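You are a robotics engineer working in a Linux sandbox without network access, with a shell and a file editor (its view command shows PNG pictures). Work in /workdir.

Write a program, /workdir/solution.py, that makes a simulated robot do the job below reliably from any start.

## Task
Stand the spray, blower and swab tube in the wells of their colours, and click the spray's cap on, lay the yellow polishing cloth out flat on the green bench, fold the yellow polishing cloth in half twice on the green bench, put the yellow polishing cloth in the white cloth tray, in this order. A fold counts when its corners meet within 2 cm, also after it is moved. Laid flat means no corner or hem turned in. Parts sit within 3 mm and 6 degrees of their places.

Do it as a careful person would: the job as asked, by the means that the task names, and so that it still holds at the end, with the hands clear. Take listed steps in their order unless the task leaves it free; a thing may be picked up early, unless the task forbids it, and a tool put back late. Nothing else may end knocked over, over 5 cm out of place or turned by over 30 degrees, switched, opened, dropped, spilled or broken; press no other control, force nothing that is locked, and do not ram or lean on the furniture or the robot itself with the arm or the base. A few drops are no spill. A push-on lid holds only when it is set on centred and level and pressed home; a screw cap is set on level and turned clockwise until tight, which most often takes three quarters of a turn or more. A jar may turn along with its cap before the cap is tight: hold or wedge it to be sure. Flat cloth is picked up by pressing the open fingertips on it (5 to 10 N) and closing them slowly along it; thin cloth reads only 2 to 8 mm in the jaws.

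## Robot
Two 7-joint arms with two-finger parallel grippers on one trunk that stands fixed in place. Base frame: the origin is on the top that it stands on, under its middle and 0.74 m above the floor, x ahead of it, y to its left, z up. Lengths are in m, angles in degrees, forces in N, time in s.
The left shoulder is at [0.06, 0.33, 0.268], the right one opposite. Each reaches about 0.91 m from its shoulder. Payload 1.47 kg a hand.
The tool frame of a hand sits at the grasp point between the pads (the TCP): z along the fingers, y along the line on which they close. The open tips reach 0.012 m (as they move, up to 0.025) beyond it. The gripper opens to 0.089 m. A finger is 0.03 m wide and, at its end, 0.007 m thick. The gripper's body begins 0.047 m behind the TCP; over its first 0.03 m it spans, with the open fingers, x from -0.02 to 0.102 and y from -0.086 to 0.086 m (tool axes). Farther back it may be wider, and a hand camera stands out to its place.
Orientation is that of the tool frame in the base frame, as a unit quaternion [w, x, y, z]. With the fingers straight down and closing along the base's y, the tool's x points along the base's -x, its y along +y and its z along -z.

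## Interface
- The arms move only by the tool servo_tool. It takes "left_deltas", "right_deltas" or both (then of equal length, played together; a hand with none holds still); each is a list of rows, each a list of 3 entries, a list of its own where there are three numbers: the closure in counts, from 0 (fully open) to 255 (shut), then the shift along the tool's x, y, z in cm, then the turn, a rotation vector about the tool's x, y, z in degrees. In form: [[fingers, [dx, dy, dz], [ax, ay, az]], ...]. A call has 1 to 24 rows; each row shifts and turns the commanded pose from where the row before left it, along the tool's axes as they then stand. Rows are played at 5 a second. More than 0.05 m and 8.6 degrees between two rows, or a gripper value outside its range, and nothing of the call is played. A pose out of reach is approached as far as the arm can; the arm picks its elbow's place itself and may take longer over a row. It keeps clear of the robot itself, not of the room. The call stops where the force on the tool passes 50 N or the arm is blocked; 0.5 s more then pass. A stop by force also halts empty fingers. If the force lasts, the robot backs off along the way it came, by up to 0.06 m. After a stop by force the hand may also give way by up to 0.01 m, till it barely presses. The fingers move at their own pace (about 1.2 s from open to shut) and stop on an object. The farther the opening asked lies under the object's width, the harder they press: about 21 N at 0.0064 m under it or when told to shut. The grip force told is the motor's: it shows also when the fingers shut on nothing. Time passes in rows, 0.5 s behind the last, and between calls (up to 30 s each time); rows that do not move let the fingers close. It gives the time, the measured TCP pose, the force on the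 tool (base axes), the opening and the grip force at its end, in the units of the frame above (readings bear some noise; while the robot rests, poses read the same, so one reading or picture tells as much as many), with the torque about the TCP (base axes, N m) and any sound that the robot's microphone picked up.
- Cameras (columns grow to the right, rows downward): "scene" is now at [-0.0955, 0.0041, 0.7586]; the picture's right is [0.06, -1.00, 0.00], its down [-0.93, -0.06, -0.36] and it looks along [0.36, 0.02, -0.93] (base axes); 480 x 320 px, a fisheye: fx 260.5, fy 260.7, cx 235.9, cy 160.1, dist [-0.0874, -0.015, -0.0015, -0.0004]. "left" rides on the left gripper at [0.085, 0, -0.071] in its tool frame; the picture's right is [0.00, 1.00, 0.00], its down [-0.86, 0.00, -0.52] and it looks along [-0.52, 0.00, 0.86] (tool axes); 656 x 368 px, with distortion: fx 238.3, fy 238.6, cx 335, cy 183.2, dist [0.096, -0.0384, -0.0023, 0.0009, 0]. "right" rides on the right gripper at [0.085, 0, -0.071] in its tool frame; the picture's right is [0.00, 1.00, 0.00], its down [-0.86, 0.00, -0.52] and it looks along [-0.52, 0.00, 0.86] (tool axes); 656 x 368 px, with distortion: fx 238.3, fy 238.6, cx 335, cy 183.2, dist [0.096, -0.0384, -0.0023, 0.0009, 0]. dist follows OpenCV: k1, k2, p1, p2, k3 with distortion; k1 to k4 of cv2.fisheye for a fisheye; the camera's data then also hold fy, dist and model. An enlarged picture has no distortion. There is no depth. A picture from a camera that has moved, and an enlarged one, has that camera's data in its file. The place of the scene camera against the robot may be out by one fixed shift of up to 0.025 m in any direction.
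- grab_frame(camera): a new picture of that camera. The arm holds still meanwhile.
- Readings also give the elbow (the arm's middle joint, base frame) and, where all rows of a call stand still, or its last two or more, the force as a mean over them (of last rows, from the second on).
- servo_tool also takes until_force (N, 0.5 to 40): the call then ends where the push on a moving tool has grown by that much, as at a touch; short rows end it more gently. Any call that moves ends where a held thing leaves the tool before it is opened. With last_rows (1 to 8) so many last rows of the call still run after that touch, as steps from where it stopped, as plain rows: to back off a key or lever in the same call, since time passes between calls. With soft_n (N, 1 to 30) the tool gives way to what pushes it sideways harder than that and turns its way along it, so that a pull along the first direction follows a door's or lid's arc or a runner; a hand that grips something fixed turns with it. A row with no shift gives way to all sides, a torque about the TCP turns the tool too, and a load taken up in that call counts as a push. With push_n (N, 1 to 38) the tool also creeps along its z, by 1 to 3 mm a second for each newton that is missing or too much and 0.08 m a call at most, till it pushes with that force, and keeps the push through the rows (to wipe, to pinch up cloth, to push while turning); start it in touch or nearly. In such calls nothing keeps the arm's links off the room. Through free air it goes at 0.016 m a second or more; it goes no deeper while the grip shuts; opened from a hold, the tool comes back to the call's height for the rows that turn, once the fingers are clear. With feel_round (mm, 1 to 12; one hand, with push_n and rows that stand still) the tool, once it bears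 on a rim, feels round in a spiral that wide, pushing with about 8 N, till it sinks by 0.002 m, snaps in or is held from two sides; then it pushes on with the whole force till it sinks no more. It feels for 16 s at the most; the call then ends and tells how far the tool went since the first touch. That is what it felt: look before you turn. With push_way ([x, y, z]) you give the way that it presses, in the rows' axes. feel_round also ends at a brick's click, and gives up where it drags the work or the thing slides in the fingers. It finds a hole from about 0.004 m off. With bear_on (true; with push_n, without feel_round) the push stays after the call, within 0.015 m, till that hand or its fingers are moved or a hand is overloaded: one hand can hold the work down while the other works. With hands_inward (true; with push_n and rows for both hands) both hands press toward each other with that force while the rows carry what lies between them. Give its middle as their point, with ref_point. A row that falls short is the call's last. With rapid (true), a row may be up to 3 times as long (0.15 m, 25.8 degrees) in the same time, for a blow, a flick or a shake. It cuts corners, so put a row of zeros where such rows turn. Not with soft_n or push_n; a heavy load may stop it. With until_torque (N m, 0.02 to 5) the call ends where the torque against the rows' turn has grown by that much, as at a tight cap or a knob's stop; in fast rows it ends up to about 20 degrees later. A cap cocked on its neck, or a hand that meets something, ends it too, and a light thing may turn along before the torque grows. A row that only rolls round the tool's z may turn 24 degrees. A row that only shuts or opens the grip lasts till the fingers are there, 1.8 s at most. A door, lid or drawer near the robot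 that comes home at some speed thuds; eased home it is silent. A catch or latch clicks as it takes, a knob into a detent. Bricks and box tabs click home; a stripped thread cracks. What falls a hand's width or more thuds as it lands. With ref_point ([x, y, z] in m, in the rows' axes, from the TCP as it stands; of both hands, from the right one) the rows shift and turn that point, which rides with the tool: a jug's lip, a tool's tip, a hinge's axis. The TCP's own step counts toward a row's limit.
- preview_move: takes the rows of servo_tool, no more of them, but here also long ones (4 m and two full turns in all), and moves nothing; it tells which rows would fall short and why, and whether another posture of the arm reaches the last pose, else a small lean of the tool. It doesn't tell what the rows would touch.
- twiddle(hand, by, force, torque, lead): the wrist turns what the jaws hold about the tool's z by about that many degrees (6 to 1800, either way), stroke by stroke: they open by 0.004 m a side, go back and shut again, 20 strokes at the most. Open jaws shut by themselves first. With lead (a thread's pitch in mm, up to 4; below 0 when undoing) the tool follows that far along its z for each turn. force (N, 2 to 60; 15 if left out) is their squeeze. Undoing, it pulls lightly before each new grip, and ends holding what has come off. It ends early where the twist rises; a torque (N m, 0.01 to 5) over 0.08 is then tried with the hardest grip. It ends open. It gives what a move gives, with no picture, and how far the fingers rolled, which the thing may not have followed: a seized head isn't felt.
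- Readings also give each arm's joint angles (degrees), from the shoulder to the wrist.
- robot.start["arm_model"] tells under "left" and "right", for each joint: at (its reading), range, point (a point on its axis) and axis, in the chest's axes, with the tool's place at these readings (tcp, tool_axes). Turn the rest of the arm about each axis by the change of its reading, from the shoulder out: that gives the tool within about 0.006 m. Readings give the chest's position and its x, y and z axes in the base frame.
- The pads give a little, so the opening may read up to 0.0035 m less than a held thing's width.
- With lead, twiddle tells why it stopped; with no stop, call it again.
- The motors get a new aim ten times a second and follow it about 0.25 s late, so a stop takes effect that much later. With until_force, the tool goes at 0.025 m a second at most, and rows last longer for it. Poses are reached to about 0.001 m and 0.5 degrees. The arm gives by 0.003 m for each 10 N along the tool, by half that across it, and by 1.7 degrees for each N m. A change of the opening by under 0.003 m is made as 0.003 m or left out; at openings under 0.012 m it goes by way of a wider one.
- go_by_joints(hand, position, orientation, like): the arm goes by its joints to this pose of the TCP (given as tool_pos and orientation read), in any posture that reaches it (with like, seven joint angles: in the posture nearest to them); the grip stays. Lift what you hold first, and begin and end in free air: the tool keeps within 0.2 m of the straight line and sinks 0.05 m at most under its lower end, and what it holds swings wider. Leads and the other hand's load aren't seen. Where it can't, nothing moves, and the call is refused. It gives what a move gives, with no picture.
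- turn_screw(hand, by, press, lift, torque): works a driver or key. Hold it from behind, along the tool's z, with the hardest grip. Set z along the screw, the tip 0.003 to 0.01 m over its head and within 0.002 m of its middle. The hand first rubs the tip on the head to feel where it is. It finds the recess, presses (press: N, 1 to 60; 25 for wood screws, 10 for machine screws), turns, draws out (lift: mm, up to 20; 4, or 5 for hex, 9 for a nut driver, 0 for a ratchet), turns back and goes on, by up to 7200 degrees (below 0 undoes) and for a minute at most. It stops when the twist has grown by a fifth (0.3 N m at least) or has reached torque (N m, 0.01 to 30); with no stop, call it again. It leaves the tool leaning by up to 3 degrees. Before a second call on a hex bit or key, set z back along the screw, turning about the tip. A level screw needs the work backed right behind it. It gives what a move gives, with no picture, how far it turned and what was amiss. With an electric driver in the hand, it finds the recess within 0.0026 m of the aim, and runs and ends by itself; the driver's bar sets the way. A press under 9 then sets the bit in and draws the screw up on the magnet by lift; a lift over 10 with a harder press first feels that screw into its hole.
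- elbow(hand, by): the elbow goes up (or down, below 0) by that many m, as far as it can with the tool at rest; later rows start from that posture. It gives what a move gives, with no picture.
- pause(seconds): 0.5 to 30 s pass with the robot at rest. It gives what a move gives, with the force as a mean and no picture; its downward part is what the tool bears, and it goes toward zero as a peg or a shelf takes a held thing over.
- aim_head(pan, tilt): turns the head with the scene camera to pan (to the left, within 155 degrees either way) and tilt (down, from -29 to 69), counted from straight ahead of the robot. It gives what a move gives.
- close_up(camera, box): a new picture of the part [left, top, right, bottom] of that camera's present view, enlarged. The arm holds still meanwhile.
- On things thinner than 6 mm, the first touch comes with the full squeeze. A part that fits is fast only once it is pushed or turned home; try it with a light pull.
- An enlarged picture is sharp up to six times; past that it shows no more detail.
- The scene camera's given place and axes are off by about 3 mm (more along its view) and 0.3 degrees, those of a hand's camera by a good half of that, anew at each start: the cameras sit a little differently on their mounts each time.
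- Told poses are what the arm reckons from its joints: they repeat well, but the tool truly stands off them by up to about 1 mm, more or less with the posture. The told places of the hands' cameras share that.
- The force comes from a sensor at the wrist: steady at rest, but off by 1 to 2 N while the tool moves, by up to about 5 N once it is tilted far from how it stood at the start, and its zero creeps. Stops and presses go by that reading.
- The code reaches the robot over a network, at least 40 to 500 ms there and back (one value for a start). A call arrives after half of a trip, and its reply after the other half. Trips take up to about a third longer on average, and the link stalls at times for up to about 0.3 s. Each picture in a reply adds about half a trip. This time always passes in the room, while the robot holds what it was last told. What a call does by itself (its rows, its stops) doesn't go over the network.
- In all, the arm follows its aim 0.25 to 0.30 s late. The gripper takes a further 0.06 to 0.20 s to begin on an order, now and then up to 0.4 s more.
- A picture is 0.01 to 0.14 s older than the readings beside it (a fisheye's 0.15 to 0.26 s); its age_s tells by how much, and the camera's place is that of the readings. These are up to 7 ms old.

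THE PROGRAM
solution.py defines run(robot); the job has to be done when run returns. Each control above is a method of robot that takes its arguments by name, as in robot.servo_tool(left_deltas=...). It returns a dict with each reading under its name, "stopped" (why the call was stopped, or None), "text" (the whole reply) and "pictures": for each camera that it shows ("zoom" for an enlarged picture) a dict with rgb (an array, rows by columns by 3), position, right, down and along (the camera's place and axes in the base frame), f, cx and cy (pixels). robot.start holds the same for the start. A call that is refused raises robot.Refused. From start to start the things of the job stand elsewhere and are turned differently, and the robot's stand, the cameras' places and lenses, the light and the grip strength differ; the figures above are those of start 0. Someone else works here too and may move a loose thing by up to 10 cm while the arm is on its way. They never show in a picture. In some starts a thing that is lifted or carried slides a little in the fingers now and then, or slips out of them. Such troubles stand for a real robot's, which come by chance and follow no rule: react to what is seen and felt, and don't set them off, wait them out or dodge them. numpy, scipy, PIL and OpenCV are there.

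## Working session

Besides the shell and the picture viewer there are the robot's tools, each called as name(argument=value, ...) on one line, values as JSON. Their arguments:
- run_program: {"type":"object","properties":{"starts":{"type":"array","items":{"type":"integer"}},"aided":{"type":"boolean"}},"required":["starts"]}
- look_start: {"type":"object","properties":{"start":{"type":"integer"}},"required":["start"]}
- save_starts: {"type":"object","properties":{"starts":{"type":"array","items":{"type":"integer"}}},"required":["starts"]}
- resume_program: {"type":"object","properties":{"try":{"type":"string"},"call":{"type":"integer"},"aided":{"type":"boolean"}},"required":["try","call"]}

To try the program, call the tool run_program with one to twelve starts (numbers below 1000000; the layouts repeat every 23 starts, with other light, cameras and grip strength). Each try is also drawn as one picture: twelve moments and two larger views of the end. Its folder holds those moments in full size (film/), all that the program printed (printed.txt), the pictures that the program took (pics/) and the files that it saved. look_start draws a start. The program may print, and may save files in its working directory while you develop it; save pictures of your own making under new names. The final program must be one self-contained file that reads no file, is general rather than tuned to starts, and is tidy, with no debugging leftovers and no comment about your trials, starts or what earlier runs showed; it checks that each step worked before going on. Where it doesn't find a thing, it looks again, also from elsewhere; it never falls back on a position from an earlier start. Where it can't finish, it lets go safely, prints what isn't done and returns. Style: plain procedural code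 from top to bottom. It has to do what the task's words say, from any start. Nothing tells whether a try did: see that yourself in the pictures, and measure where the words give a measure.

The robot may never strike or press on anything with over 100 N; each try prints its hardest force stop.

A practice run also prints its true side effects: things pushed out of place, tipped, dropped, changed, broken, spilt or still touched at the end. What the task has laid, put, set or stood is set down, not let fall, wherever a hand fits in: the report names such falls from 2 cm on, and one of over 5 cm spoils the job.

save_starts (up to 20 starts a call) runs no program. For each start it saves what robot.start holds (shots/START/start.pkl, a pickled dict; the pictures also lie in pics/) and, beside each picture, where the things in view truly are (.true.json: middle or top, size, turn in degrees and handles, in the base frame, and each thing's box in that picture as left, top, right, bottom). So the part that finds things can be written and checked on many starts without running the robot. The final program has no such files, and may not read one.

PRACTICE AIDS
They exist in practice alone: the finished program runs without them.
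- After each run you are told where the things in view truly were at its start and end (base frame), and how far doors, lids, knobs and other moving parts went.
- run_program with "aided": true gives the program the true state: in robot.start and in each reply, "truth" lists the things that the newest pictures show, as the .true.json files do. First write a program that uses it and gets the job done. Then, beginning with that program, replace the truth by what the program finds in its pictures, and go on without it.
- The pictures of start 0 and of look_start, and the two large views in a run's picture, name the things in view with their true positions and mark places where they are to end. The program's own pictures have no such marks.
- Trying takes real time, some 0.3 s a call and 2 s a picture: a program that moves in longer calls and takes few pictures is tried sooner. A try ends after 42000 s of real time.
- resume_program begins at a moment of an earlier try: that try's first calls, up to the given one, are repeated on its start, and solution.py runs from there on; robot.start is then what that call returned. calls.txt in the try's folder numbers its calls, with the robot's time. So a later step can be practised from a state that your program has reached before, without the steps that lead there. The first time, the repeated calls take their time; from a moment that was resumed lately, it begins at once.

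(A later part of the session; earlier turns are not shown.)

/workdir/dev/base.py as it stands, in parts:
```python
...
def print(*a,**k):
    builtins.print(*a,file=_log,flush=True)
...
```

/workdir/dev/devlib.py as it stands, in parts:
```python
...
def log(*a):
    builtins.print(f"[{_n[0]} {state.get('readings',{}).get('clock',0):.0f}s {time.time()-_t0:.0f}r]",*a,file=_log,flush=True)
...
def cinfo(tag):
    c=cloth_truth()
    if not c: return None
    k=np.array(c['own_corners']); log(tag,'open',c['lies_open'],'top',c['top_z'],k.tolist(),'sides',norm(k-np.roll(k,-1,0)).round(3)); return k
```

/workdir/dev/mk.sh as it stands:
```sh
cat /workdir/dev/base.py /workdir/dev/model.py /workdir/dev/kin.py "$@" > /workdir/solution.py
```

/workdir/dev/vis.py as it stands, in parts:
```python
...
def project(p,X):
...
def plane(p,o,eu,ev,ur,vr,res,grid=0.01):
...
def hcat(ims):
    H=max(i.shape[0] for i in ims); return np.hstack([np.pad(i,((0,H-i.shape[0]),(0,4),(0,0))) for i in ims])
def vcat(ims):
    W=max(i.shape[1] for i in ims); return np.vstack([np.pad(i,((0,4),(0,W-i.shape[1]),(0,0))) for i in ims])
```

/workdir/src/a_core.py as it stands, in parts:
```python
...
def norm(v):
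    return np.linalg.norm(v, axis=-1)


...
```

run_program(starts=[1,2,6,7,9,12,16,17,18,19,21,22], aided=true)

```text
start 1: the program ran to its end; ended at 14 s after 12 calls; force stops 0; side effects: none; picture: runs/016_start1/film.png
truly, at the start (base frame, m): cleaner spray middle [0.275, -0.362, 0.055], turned 29.0 degrees; dust blower middle [0.118, -0.224, 0.063], turned -90.0 degrees; swab tube middle [0.587, -0.326, 0.045], turned -157.0 degrees; spray cap middle [0.51, -0.358, 0.015], turned -42.0 degrees; yellow polishing cloth middle [0.262, 0.199, 0.02], its own corners [[0.325, 0.157, 0.001], [0.372, 0.218, 0.014], [0.195, 0.275, 0.001], [0.24, 0.071, 0.003]], 23% lying open; green bench top [0.21, 0.05, 0.0], turned 90.0 degrees; white cloth tray top [0.43, -0.17, 0.004], turned 90.0 degrees; white cloth tray middle [0.43, -0.17, 0.013], turned 90.0 degrees
truly, at the end (base frame, m): cleaner spray middle [0.275, -0.362, 0.055], turned 29.0 degrees; dust blower middle [0.118, -0.224, 0.063], turned -90.0 degrees; swab tube middle [0.587, -0.326, 0.045], turned -157.0 degrees; spray cap middle [0.51, -0.358, 0.015], turned -42.0 degrees; yellow polishing cloth middle [0.262, 0.199, 0.02], its own corners [[0.325, 0.157, 0.001], [0.372, 0.218, 0.014], [0.195, 0.275, 0.001], [0.24, 0.071, 0.003]], 23% lying open; green bench top [0.21, 0.05, 0.0], turned 90.0 degrees; white cloth tray top [0.43, -0.17, 0.004], turned 90.0 degrees; white cloth tray middle [0.43, -0.17, 0.013], turned 90.0 degrees

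start 2: the program ran to its end; ended at 14 s after 12 calls; force stops 0; side effects: none; picture: runs/016_start2/film.png
truly, at the start (base frame, m): cleaner spray middle [0.204, -0.392, 0.055], turned -100.0 degrees; dust blower middle [0.295, -0.39, 0.063], turned 153.0 degrees; swab tube middle [0.532, -0.383, 0.045], turned 157.0 degrees; spray cap middle [0.069, -0.17, 0.015], turned -158.0 degrees; yellow polishing cloth middle [0.242, 0.122, 0.019], its own corners [[0.308, 0.08, 0.001], [0.344, 0.151, 0.007], [0.171, 0.181, 0.011], [0.197, 0.02, 0.001]], 20% lying open; green bench top [0.21, 0.0, 0.0], turned 90.0 degrees; white cloth tray top [0.43, -0.22, 0.004], turned 90.0 degrees; white cloth tray middle [0.43, -0.22, 0.013], turned 90.0 degrees
truly, at the end (base frame, m): cleaner spray middle [0.204, -0.392, 0.055], turned -100.0 degrees; dust blower middle [0.295, -0.39, 0.063], turned 153.0 degrees; swab tube middle [0.532, -0.383, 0.045], turned 157.0 degrees; spray cap middle [0.069, -0.17, 0.015], turned -158.0 degrees; yellow polishing cloth middle [0.242, 0.122, 0.019], its own corners [[0.308, 0.08, 0.001], [0.344, 0.151, 0.007], [0.171, 0.181, 0.011], [0.197, 0.02, 0.001]], 20% lying open; green bench top [0.21, 0.0, 0.0], turned 90.0 degrees; white cloth tray top [0.43, -0.22, 0.004], turned 90.0 degrees; white cloth tray middle [0.43, -0.22, 0.013], turned 90.0 degrees

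start 6: the program ran to its end; ended at 20 s after 12 calls; force stops 0; side effects: none; picture: runs/016_start6/film.png
truly, at the start (base frame, m): dust blower middle [0.415, -0.375, 0.063], turned 36.0 degrees; swab tube middle [0.543, -0.376, 0.045], turned 139.0 degrees; spray cap middle [0.154, -0.214, 0.015], turned -44.0 degrees; yellow polishing cloth middle [0.298, 0.138, 0.019], its own corners [[0.346, 0.118, 0.001], [0.392, 0.181, 0.006], [0.191, 0.151, 0.003], [0.254, 0.013, 0.001]], 25% lying open; green bench top [0.21, 0.0, 0.0], turned 90.0 degrees; white cloth tray top [0.43, -0.22, 0.004], turned 90.0 degrees; white cloth tray middle [0.43, -0.22, 0.013], turned 90.0 degrees
truly, at the end (base frame, m): cleaner spray middle [0.263, -0.387, 0.055], turned 149.0 degrees; dust blower middle [0.415, -0.375, 0.063], turned 36.0 degrees; swab tube middle [0.543, -0.376, 0.045], turned 139.0 degrees; spray cap middle [0.154, -0.214, 0.015], turned -44.0 degrees; yellow polishing cloth middle [0.298, 0.138, 0.019], its own corners [[0.346, 0.118, 0.001], [0.392, 0.181, 0.006], [0.191, 0.151, 0.003], [0.254, 0.013, 0.001]], 25% lying open; green bench top [0.21, 0.0, 0.0], turned 90.0 degrees; white cloth tray top [0.43, -0.22, 0.004], turned 90.0 degrees; white cloth tray middle [0.43, -0.22, 0.013], turned 90.0 degrees

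start 7: the program ran to its end; ended at 20 s after 12 calls; force stops 0; side effects: none; picture: runs/016_start7/film.png
truly, at the start (base frame, m): cleaner spray middle [0.221, -0.389, 0.055], turned -165.0 degrees; dust blower middle [0.318, -0.434, 0.063], turned 100.0 degrees; swab tube middle [0.41, -0.426, 0.045], turned -177.0 degrees; spray cap middle [0.473, -0.419, 0.015], turned -123.0 degrees; yellow polishing cloth middle [0.186, 0.088, 0.017], its own corners [[0.227, 0.046, 0.001], [0.296, 0.068, 0.018], [0.121, 0.181, 0.002], [0.093, -0.009, 0.001]], 26% lying open; green bench top [0.16, -0.05, 0.0], turned 90.0 degrees; white cloth tray top [0.38, -0.27, 0.004], turned 90.0 degrees; white cloth tray middle [0.38, -0.27, 0.013], turned 90.0 degrees
truly, at the end (base frame, m): cleaner spray middle [0.221, -0.389, 0.055], turned -165.0 degrees; dust blower middle [0.318, -0.434, 0.063], turned 100.0 degrees; swab tube middle [0.41, -0.426, 0.045], turned -177.0 degrees; spray cap middle [0.473, -0.419, 0.015], turned -123.0 degrees; yellow polishing cloth middle [0.186, 0.088, 0.017], its own corners [[0.227, 0.046, 0.001], [0.296, 0.068, 0.018], [0.121, 0.181, 0.002], [0.093, -0.009, 0.001]], 26% lying open; green bench top [0.16, -0.05, 0.0], turned 90.0 degrees; white cloth tray top [0.38, -0.27, 0.004], turned 90.0 degrees; white cloth tray middle [0.38, -0.27, 0.013], turned 90.0 degrees

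start 9: the program ran to its end; ended at 15 s after 12 calls; force stops 0; side effects: none; picture: runs/016_start9/film.png
truly, at the start (base frame, m): cleaner spray middle [0.203, -0.342, 0.055], turned -89.0 degrees; dust blower middle [0.344, -0.393, 0.063], turned -61.0 degrees; swab tube middle [0.261, -0.39, 0.045], turned -66.0 degrees; spray cap middle [0.014, -0.199, 0.015], turned 40.0 degrees; yellow polishing cloth middle [0.216, 0.13, 0.019], its own corners [[0.243, 0.078, 0.001], [0.318, 0.108, 0.011], [0.146, 0.215, 0.003], [0.12, 0.033, 0.001]], 24% lying open; green bench top [0.16, 0.0, 0.0], turned 90.0 degrees; white cloth tray top [0.38, -0.22, 0.004], turned 90.0 degrees; white cloth tray middle [0.38, -0.22, 0.013], turned 90.0 degrees; door lever middle [-0.272, -0.611, 0.281], turned to -0.0 degrees (shut 0.0, open 40.0); door middle [-0.272, -0.9, 0.259], turned to 0.0 degrees (shut 0.0, open 100.0)
truly, at the end (base frame, m): cleaner spray middle [0.203, -0.342, 0.055], turned -89.0 degrees; dust blower middle [0.344, -0.393, 0.063], turned -61.0 degrees; swab tube middle [0.261, -0.39, 0.045], turned -66.0 degrees; spray cap middle [0.014, -0.199, 0.015], turned 40.0 degrees; yellow polishing cloth middle [0.216, 0.13, 0.019], its own corners [[0.243, 0.078, 0.001], [0.318, 0.108, 0.011], [0.146, 0.215, 0.003], [0.12, 0.033, 0.001]], 24% lying open; green bench top [0.16, 0.0, 0.0], turned 90.0 degrees; white cloth tray top [0.38, -0.22, 0.004], turned 90.0 degrees; white cloth tray middle [0.38, -0.22, 0.013], turned 90.0 degrees
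truly, parts that move: door lever turns from 0 (shut) to 40 (open) degrees: -0 at the start, -0 to -0 on the way, -0 at the end; door turns from 0 (shut) to 100 (open) degrees: 0 at the start, 0 to 0 on the way, 0 at the end

start 12: the program ran to its end; ended at 16 s after 12 calls; force stops 0; side effects: none; picture: runs/016_start12/film.png
truly, at the start (base frame, m): cleaner spray middle [0.241, -0.262, 0.055], turned 45.0 degrees; dust blower middle [0.027, -0.126, 0.063], turned -64.0 degrees; swab tube middle [0.388, -0.328, 0.045], turned 174.0 degrees; spray cap middle [0.553, -0.341, 0.015], turned 82.0 degrees; yellow polishing cloth middle [0.362, 0.184, 0.019], its own corners [[0.398, 0.154, 0.001], [0.467, 0.185, 0.015], [0.318, 0.245, 0.001], [0.305, 0.075, 0.001]], 22% lying open; green bench top [0.21, 0.05, 0.0], turned 90.0 degrees; white cloth tray top [0.43, -0.17, 0.004], turned 90.0 degrees; white cloth tray middle [0.43, -0.17, 0.013], turned 90.0 degrees
truly, at the end (base frame, m): cleaner spray middle [0.241, -0.262, 0.055], turned 45.0 degrees; dust blower middle [0.027, -0.126, 0.063], turned -64.0 degrees; swab tube middle [0.388, -0.328, 0.045], turned 174.0 degrees; spray cap middle [0.553, -0.341, 0.015], turned 82.0 degrees; yellow polishing cloth middle [0.362, 0.184, 0.019], its own corners [[0.398, 0.154, 0.001], [0.467, 0.185, 0.015], [0.318, 0.245, 0.001], [0.305, 0.075, 0.001]], 22% lying open; green bench top [0.21, 0.05, 0.0], turned 90.0 degrees; white cloth tray top [0.43, -0.17, 0.004], turned 90.0 degrees; white cloth tray middle [0.43, -0.17, 0.013], turned 90.0 degrees

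start 16: the program ran to its end; ended at 16 s after 12 calls; force stops 0; side effects: none; picture: runs/016_start16/film.png
truly, at the start (base frame, m): dust blower middle [0.412, -0.403, 0.063], turned 159.0 degrees; swab tube middle [0.547, -0.364, 0.045], turned -180.0 degrees; spray cap middle [0.135, -0.233, 0.015], turned 34.0 degrees; yellow polishing cloth middle [0.25, 0.196, 0.018], its own corners [[0.31, 0.188, 0.001], [0.35, 0.252, 0.005], [0.159, 0.234, 0.001], [0.27, 0.066, 0.002]], 25% lying open; green bench top [0.21, 0.0, 0.0], turned 90.0 degrees; white cloth tray top [0.43, -0.22, 0.004], turned 90.0 degrees; white cloth tray middle [0.43, -0.22, 0.013], turned 90.0 degrees
truly, at the end (base frame, m): cleaner spray middle [0.203, -0.364, 0.055], turned -45.0 degrees; dust blower middle [0.412, -0.403, 0.063], turned 159.0 degrees; swab tube middle [0.547, -0.364, 0.045], turned -180.0 degrees; spray cap middle [0.135, -0.233, 0.015], turned 34.0 degrees; yellow polishing cloth middle [0.25, 0.196, 0.018], its own corners [[0.31, 0.188, 0.001], [0.35, 0.252, 0.005], [0.159, 0.234, 0.001], [0.27, 0.066, 0.002]], 25% lying open; green bench top [0.21, 0.0, 0.0], turned 90.0 degrees; white cloth tray top [0.43, -0.22, 0.004], turned 90.0 degrees; white cloth tray middle [0.43, -0.22, 0.013], turned 90.0 degrees

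start 17: the program ran to its end; ended at 14 s after 12 calls; force stops 0; side effects: none; picture: runs/016_start17/film.png
truly, at the start (base frame, m): cleaner spray middle [0.101, -0.21, 0.055], turned 106.0 degrees; dust blower middle [0.357, -0.373, 0.063], turned 86.0 degrees; swab tube middle [0.201, -0.371, 0.045], turned -9.0 degrees; spray cap middle [0.261, -0.353, 0.015], turned 5.0 degrees; yellow polishing cloth middle [0.283, 0.134, 0.019], its own corners [[0.352, 0.101, 0.001], [0.394, 0.172, 0.011], [0.196, 0.188, 0.002], [0.257, 0.045, 0.001]], 24% lying open; green bench top [0.21, 0.0, 0.0], turned 90.0 degrees; white cloth tray top [0.43, -0.22, 0.004], turned 90.0 degrees; white cloth tray middle [0.43, -0.22, 0.013], turned 90.0 degrees
truly, at the end (base frame, m): cleaner spray middle [0.101, -0.21, 0.055], turned 106.0 degrees; dust blower middle [0.357, -0.373, 0.063], turned 86.0 degrees; swab tube middle [0.201, -0.371, 0.045], turned -9.0 degrees; spray cap middle [0.261, -0.353, 0.015], turned 5.0 degrees; yellow polishing cloth middle [0.283, 0.134, 0.019], its own corners [[0.352, 0.101, 0.001], [0.394, 0.172, 0.011], [0.196, 0.188, 0.002], [0.257, 0.045, 0.001]], 24% lying open; green bench top [0.21, 0.0, 0.0], turned 90.0 degrees; white cloth tray top [0.43, -0.22, 0.004], turned 90.0 degrees; white cloth tray middle [0.43, -0.22, 0.013], turned 90.0 degrees

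start 18: the program ran to its end; ended at 16 s after 12 calls; force stops 0; side effects: none; picture: runs/016_start18/film.png
truly, at the start (base frame, m): cleaner spray middle [0.188, -0.338, 0.055], turned -24.0 degrees; dust blower middle [0.473, -0.451, 0.063], turned -47.0 degrees; swab tube middle [0.31, -0.411, 0.045], turned 64.0 degrees; spray cap middle [0.243, -0.44, 0.015], turned -172.0 degrees; yellow polishing cloth middle [0.316, 0.202, 0.018], its own corners [[0.364, 0.147, 0.001], [0.434, 0.197, 0.01], [0.25, 0.262, 0.014], [0.23, 0.115, 0.001]], 23% lying open; green bench top [0.21, -0.05, 0.0], turned 90.0 degrees; white cloth tray top [0.43, -0.27, 0.004], turned 90.0 degrees; white cloth tray middle [0.43, -0.27, 0.013], turned 90.0 degrees; door lever middle [-0.222, -0.661, 0.281], turned to -0.0 degrees (shut 0.0, open 40.0); door middle [-0.222, -0.95, 0.259], turned to 0.0 degrees (shut 0.0, open 100.0)
truly, at the end (base frame, m): cleaner spray middle [0.188, -0.338, 0.055], turned -24.0 degrees; dust blower middle [0.473, -0.451, 0.063], turned -47.0 degrees; swab tube middle [0.31, -0.411, 0.045], turned 64.0 degrees; spray cap middle [0.243, -0.44, 0.015], turned -172.0 degrees; yellow polishing cloth middle [0.316, 0.202, 0.018], its own corners [[0.364, 0.147, 0.001], [0.434, 0.197, 0.01], [0.25, 0.262, 0.014], [0.23, 0.115, 0.001]], 23% lying open; green bench top [0.21, -0.05, 0.0], turned 90.0 degrees; white cloth tray top [0.43, -0.27, 0.004], turned 90.0 degrees; white cloth tray middle [0.43, -0.27, 0.013], turned 90.0 degrees
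truly, parts that move: door lever turns from 0 (shut) to 40 (open) degrees: -0 at the start, -0 to -0 on the way, -0 at the end; door turns from 0 (shut) to 100 (open) degrees: 0 at the start, 0 to 0 on the way, 0 at the end

start 19: the program ran to its end; ended at 13 s after 12 calls; force stops 0; side effects: none; picture: runs/016_start19/film.png
truly, at the start (base frame, m): cleaner spray middle [0.1, -0.163, 0.055], turned -161.0 degrees; dust blower middle [0.336, -0.329, 0.063], turned -29.0 degrees; swab tube middle [0.531, -0.327, 0.045], turned -180.0 degrees; spray cap middle [0.187, -0.33, 0.015], turned -66.0 degrees; yellow polishing cloth middle [0.355, 0.182, 0.015], its own corners [[0.393, 0.137, 0.001], [0.463, 0.152, 0.015], [0.268, 0.284, 0.002], [0.252, 0.098, 0.001]], 27% lying open; green bench top [0.21, 0.05, 0.0], turned 90.0 degrees; white cloth tray top [0.43, -0.17, 0.004], turned 90.0 degrees; white cloth tray middle [0.43, -0.17, 0.013], turned 90.0 degrees
truly, at the end (base frame, m): cleaner spray middle [0.1, -0.163, 0.055], turned -161.0 degrees; dust blower middle [0.336, -0.329, 0.063], turned -29.0 degrees; swab tube middle [0.531, -0.327, 0.045], turned -180.0 degrees; spray cap middle [0.187, -0.33, 0.015], turned -66.0 degrees; yellow polishing cloth middle [0.355, 0.182, 0.015], its own corners [[0.393, 0.137, 0.001], [0.463, 0.152, 0.015], [0.268, 0.284, 0.002], [0.252, 0.098, 0.001]], 27% lying open; green bench top [0.21, 0.05, 0.0], turned 90.0 degrees; white cloth tray top [0.43, -0.17, 0.004], turned 90.0 degrees; white cloth tray middle [0.43, -0.17, 0.013], turned 90.0 degrees

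start 21: the program ran to its end; ended at 16 s after 12 calls; force stops 0; side effects: none; picture: runs/016_start21/film.png
truly, at the start (base frame, m): cleaner spray middle [0.315, -0.373, 0.055], turned -102.0 degrees; dust blower middle [0.145, -0.223, 0.063], turned 19.0 degrees; swab tube middle [0.537, -0.401, 0.045], turned 49.0 degrees; spray cap middle [0.206, -0.355, 0.015], turned -85.0 degrees; yellow polishing cloth middle [0.302, 0.193, 0.016], its own corners [[0.341, 0.164, 0.001], [0.418, 0.191, 0.008], [0.239, 0.26, 0.001], [0.214, 0.093, 0.001]], 24% lying open; green bench top [0.21, 0.0, 0.0], turned 90.0 degrees; white cloth tray top [0.43, -0.22, 0.004], turned 90.0 degrees; white cloth tray middle [0.43, -0.22, 0.013], turned 90.0 degrees
truly, at the end (base frame, m): cleaner spray middle [0.315, -0.373, 0.055], turned -102.0 degrees; dust blower middle [0.145, -0.223, 0.063], turned 19.0 degrees; swab tube middle [0.537, -0.401, 0.045], turned 49.0 degrees; spray cap middle [0.206, -0.355, 0.015], turned -85.0 degrees; yellow polishing cloth middle [0.302, 0.193, 0.016], its own corners [[0.341, 0.164, 0.001], [0.418, 0.191, 0.008], [0.239, 0.26, 0.001], [0.214, 0.093, 0.001]], 24% lying open; green bench top [0.21, 0.0, 0.0], turned 90.0 degrees; white cloth tray top [0.43, -0.22, 0.004], turned 90.0 degrees; white cloth tray middle [0.43, -0.22, 0.013], turned 90.0 degrees

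start 22: the program ran to its end; ended at 15 s after 12 calls; force stops 0; side effects: none; picture: runs/016_start22/film.png
truly, at the start (base frame, m): cleaner spray middle [0.569, -0.364, 0.055], turned 28.0 degrees; dust blower middle [0.422, -0.403, 0.063], turned 28.0 degrees; swab tube middle [0.178, -0.277, 0.045], turned 138.0 degrees; spray cap middle [0.501, -0.374, 0.015], turned -35.0 degrees; yellow polishing cloth middle [0.297, 0.14, 0.019], its own corners [[0.353, 0.09, 0.001], [0.406, 0.147, 0.013], [0.221, 0.222, 0.001], [0.261, 0.034, 0.001]], 22% lying open; green bench top [0.21, 0.0, 0.0], turned 90.0 degrees; white cloth tray top [0.43, -0.22, 0.004], turned 90.0 degrees; white cloth tray middle [0.43, -0.22, 0.013], turned 90.0 degrees
truly, at the end (base frame, m): cleaner spray middle [0.569, -0.364, 0.055], turned 28.0 degrees; dust blower middle [0.422, -0.403, 0.063], turned 28.0 degrees; swab tube middle [0.178, -0.277, 0.045], turned 138.0 degrees; spray cap middle [0.501, -0.374, 0.015], turned -35.0 degrees; yellow polishing cloth middle [0.297, 0.14, 0.019], its own corners [[0.353, 0.09, 0.001], [0.406, 0.147, 0.013], [0.221, 0.222, 0.001], [0.261, 0.034, 0.001]], 22% lying open; green bench top [0.21, 0.0, 0.0], turned 90.0 degrees; white cloth tray top [0.43, -0.22, 0.004], turned 90.0 degrees; white cloth tray middle [0.43, -0.22, 0.013], turned 90.0 degrees
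```

```bash
cd /workdir && cat > /tmp/a.py <<'EOF'
import sys,glob; sys.path.insert(0,'/workdir/dev')
from vis import *
rows=[]
for s in (1,7,9,12):
    o=pickle.load(open(f'/workdir/runs/016_start{s}/out.pkl','rb'))
    rows.append(hcat([o[k]['rgb'][...,::-1] for k in ('r1','r2','r3z')]))
cv2.imwrite('/workdir/out/m.png',vcat(rows))
ims=[]
for f in sorted(glob.glob('/workdir/runs/016_start*/out.pkl')):
    o=pickle.load(open(f,'rb')); c=o['truth']['yellow polishing cloth']; m=c['centre']
    im=plane(o['clothz'],[m[0],m[1],0.005],[0,-1,0],[1,0,0],(-0.16,0.16),(-0.15,0.15),0.0008,0)
    for k,q in enumerate(c['own_corners']):
        u,v=int((-(q[1]-m[1])+0.16)/0.0008),int((0.15-(q[0]-m[0]))/0.0008); cv2.circle(im,(u,v),4,(0,0,255),1); cv2.putText(im,str(k),(u+5,v),0,0.5,(0,0,255),1)
    cv2.putText(im,f.split('/')[-2],(3,14),0,0.5,(255,255,255),1); ims.append(im)
cv2.imwrite('/workdir/out/n.png',vcat([hcat(ims[i:i+4]) for i in (0,4,8)]))
EOF
python3 /tmp/a.py
```

```text
(no output)
```

View /workdir/out/m.png

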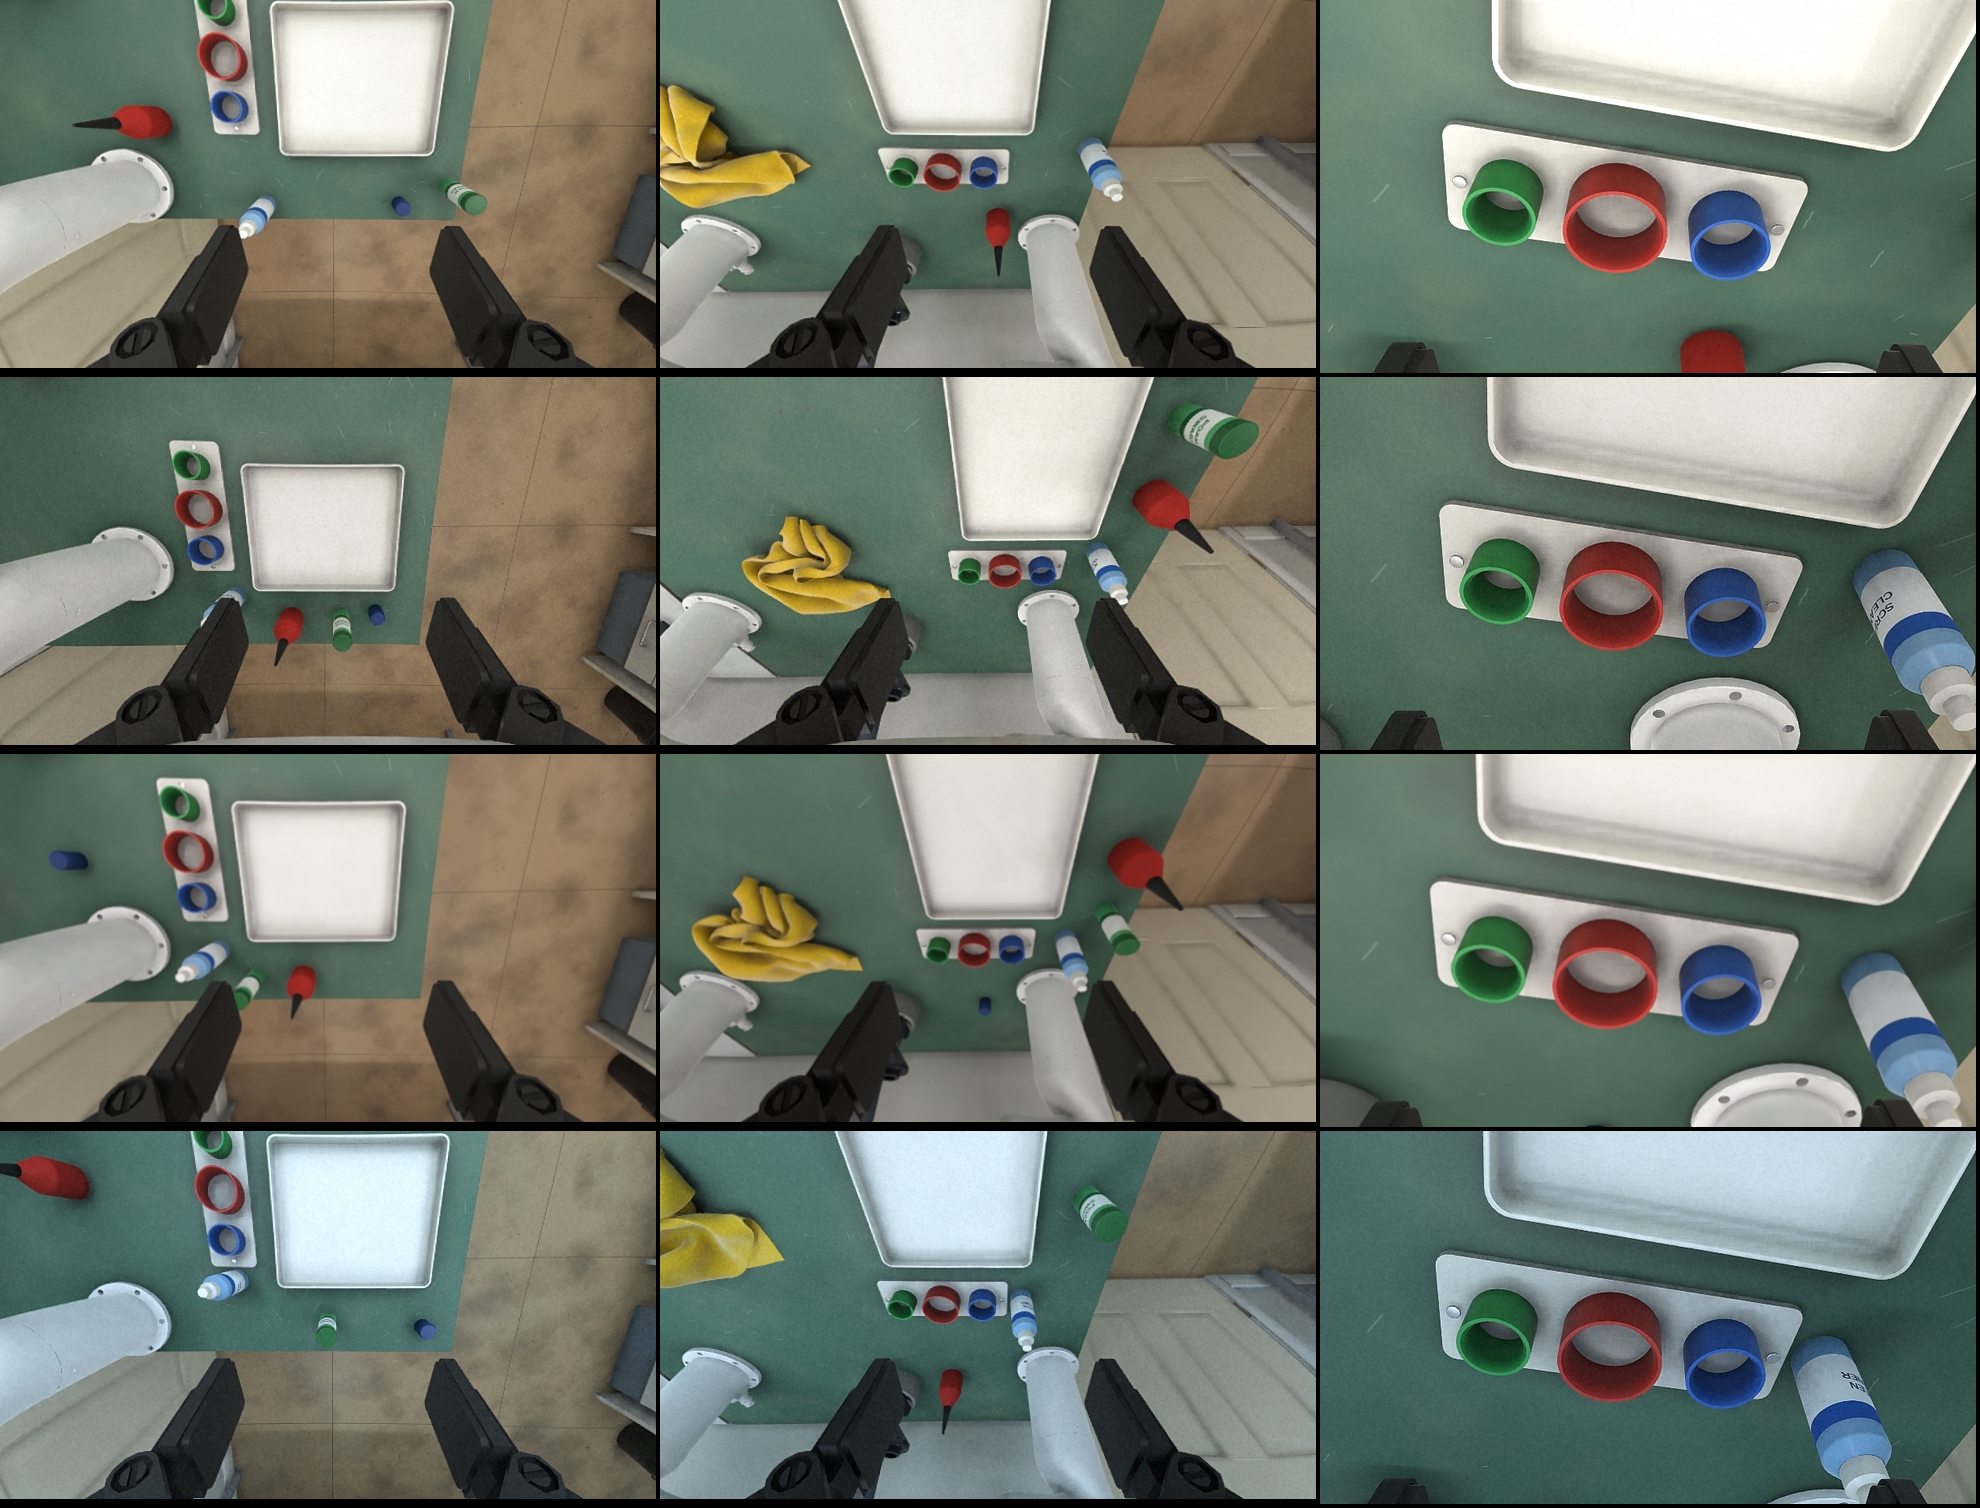

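View /workdir/out/n.png

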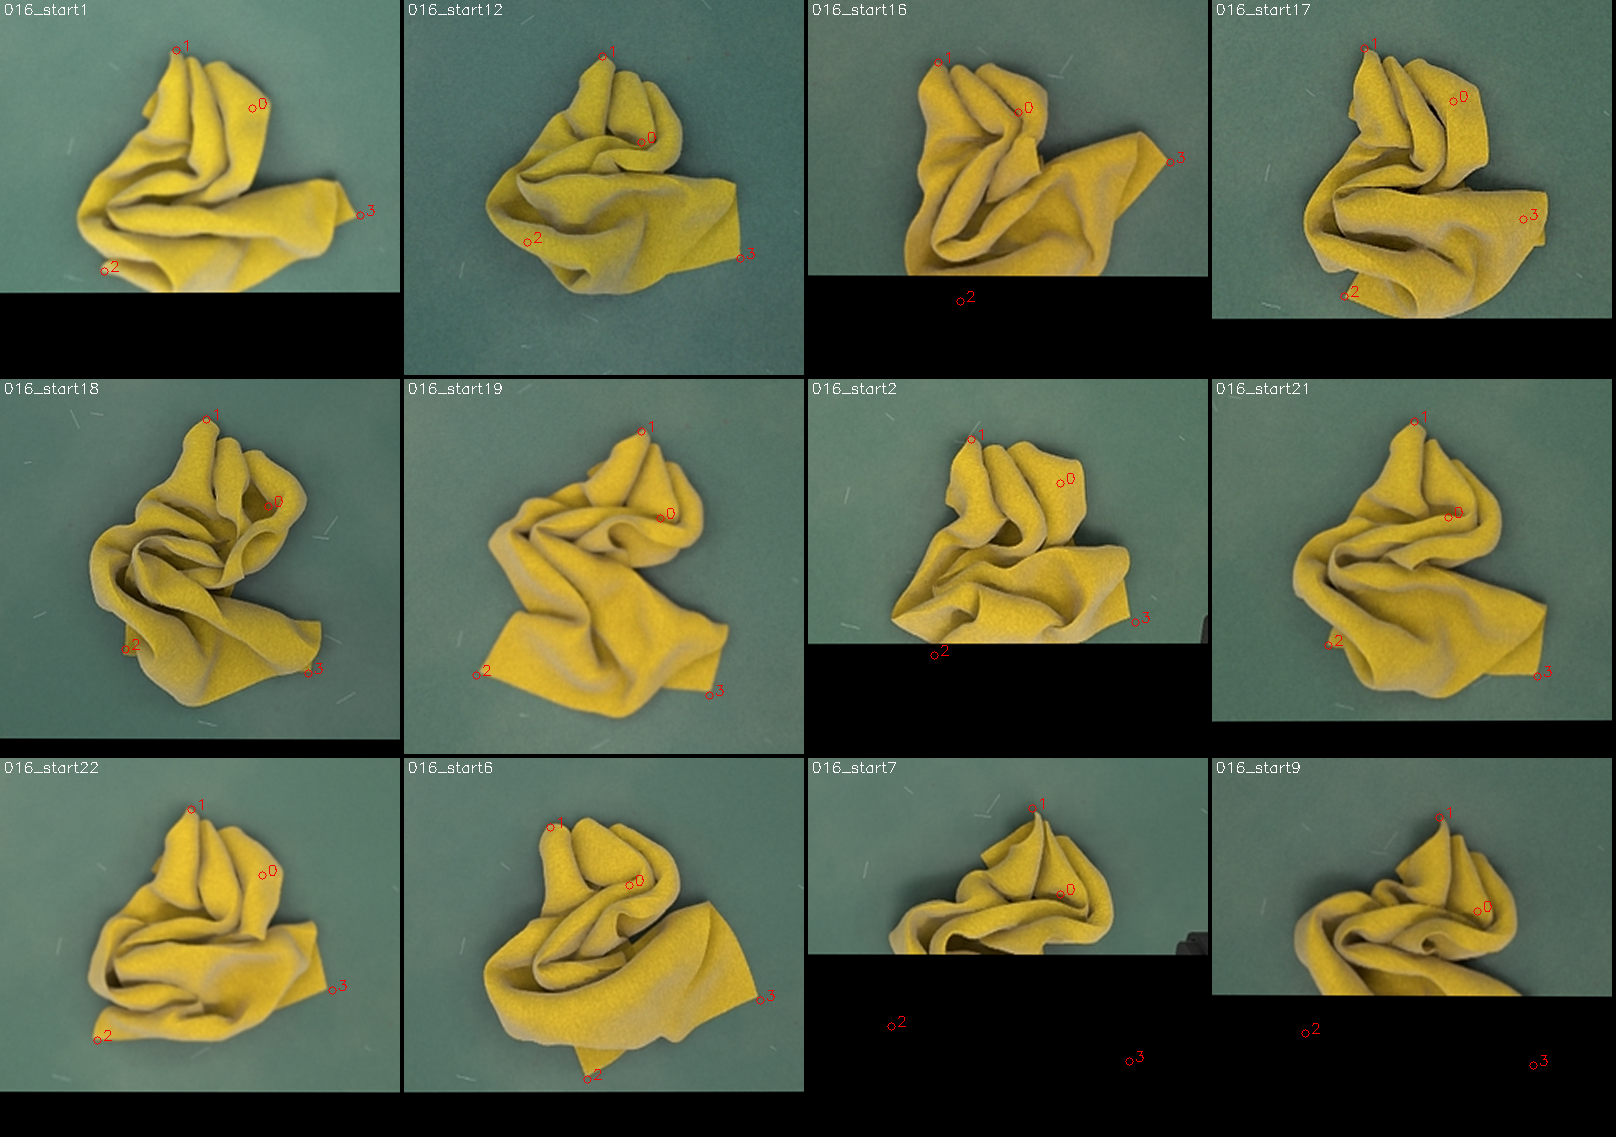

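```bash
cd /workdir && cat > /tmp/a.py <<'EOF'
import sys,glob; sys.path.insert(0,'/workdir/dev')
from vis import *
np.set_printoptions(precision=2,suppress=True,linewidth=200)
S={}
def add(k,v): S.setdefault(k,[]).append(v)
for f in sorted(glob.glob('/workdir/runs/016_start*/out.pkl')):
    o=pickle.load(open(f,'rb')); T=o['truth']; t=np.array(T['white cloth tray']['centre'])
    for k in ('r1','r2','r3','r3z','cloth'):
        p=o[k]; im=cv2.GaussianBlur(p['rgb'].astype(np.float32),(0,0),0.8)+4
        L=np.dstack([np.log(im[...,0]/im[...,1]),np.log(im[...,2]/im[...,1]),np.log(im[...,1])])
        g=(L[...,0]<-0.12)&(L[...,0]>-0.8)&(L[...,1]>-0.4)&(L[...,1]<0.15)
        ref=np.median(L[g],0); add('ref',ref)
        def at(X):
            u,v=project(p,X)
            if 3<u<650 and 3<v<228: return L[int(round(v)),int(round(u))]-ref
        def band(name,c,r,z):
            d=p['position'][:2]-np.array(c[:2]); n=np.linalg.norm(d)
            if n<0.07: return
            a0=np.arctan2(d[1],d[0])
            for a in (-0.7,0,0.7):
                v=at([c[0]+r*np.cos(a0+a),c[1]+r*np.sin(a0+a),z])
                if v is not None: add(name,v)
        if k=='cloth':
            y=(L[...,1]<-0.5)&(L[...,0]>-0.1); y[230:]=0
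            for v in (L[y]-ref)[::200]: add('yellow',v)
            continue
        for v in (L[g]-ref)[::2000]: add('bench',v)
        for v in (L[300:360,120:200].reshape(-1,3)-ref)[::600]: add('finger',v) if k!='r3z' and v[2]<-0.7 else 0
        if 'cleaner spray' in T:
            c=T['cleaner spray']['centre']; band('lblue lo',c,.0168,.009); band('label',c,.0168,.03); band('dblue',c,.0168,.064); band('lblue hi',c,.0168,.076)
        c=T['dust blower']['centre']; band('red',c,.023,.02); band('red',c,.016,.06)
        c=T['swab tube']['centre']; band('green lo',c,.014,.015); band('green hi',c,.014,.085); band('green hi',c,0,.09)
        c=T['spray cap']['centre']; band('cap',c,.0133,.015); band('cap top',c,0,.03)
        for n,dy,r in (('gring',.095,.019),('rring',.033,.0275),('bring',-.031,.0215)): band(n,[t[0]-0.188,t[1]+dy],r,.02)
        for X in ([t[0]-0.07,t[1],0.004],[t[0]-0.11,t[1]+0.03,0.004]):
            v=at(X)
            if v is not None: add('tray',v)
        for X in ([0.7,-0.4,0],[0.4,-0.52,0]):
            v=at(X)
            if v is not None: add('floor',v)
for k,v in S.items():
    q=np.percentile(v,[4,50,96],axis=0).T; print(f'{k:9s}',len(v),'a',q[0],'b',q[1],'l',q[2])
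print(np.array(S['ref']).min(0),np.array(S['ref']).max(0))
EOF
python3 /tmp/a.py
```

```text
ref       60 a [-0.36 -0.27 -0.2 ] b [-0.19 -0.14 -0.05] l [4.52 4.73 4.86]
bench     2345 a [-0.06 -0.    0.16] b [-0.03  0.    0.06] l [-0.4 -0.   0.2]
finger    161 a [0.2  0.25 0.31] b [0.03 0.09 0.15] l [-2.32 -1.14 -0.75]
lblue lo  111 a [-0.09 -0.06  0.02] b [0.22 0.33 0.36] l [-0.38 -0.21  0.03]
label     96 a [0.19 0.22 0.24] b [0.13 0.15 0.17] l [0.28 0.42 0.53]
dblue     79 a [-0.46 -0.26  0.09] b [0.35 0.63 0.77] l [-0.56 -0.28  0.15]
lblue hi  72 a [-0.08 -0.03  0.01] b [0.32 0.33 0.36] l [0.05 0.25 0.43]
red       158 a [1.27 1.47 1.53] b [-0.03  0.01  0.05] l [-1.33 -1.06 -0.73]
green lo  67 a [-0.49 -0.44 -0.27] b [-0.33 -0.29 -0.19] l [-0.3  -0.17 -0.01]
green hi  81 a [-0.61 -0.39 -0.13] b [-0.43 -0.33 -0.14] l [-0.44 -0.18  0.15]
cap       69 a [-0.29 -0.21 -0.08] b [0.45 0.67 0.74] l [-1.13 -0.98 -0.76]
cap top   63 a [-0.05  0.01  0.17] b [0.29 0.65 0.7 ] l [-0.73 -0.43 -0.18]
gring     144 a [-0.59 -0.42 -0.01] b [-0.46 -0.38 -0.12] l [-0.5  -0.13  0.06]
rring     144 a [0.61 1.12 1.29] b [-0.    0.06  0.11] l [-1.14 -0.86 -0.29]
bring     144 a [-0.23 -0.1   0.15] b [0.37 0.66 0.71] l [-0.66 -0.51 -0.17]
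tray      84 a [0.25 0.27 0.29] b [0.09 0.11 0.13] l [0.59 0.67 0.83]
floor     25 a [0.4  0.43 0.45] b [-0.12 -0.1  -0.08] l [-0.11  0.04  0.12]
yellow    311 a [0.36 0.44 0.47] b [-1.15 -0.82 -0.42] l [-0.14  0.28  0.43]
[-0.39 -0.2   4.38] [-0.19 -0.04  4.91]
```

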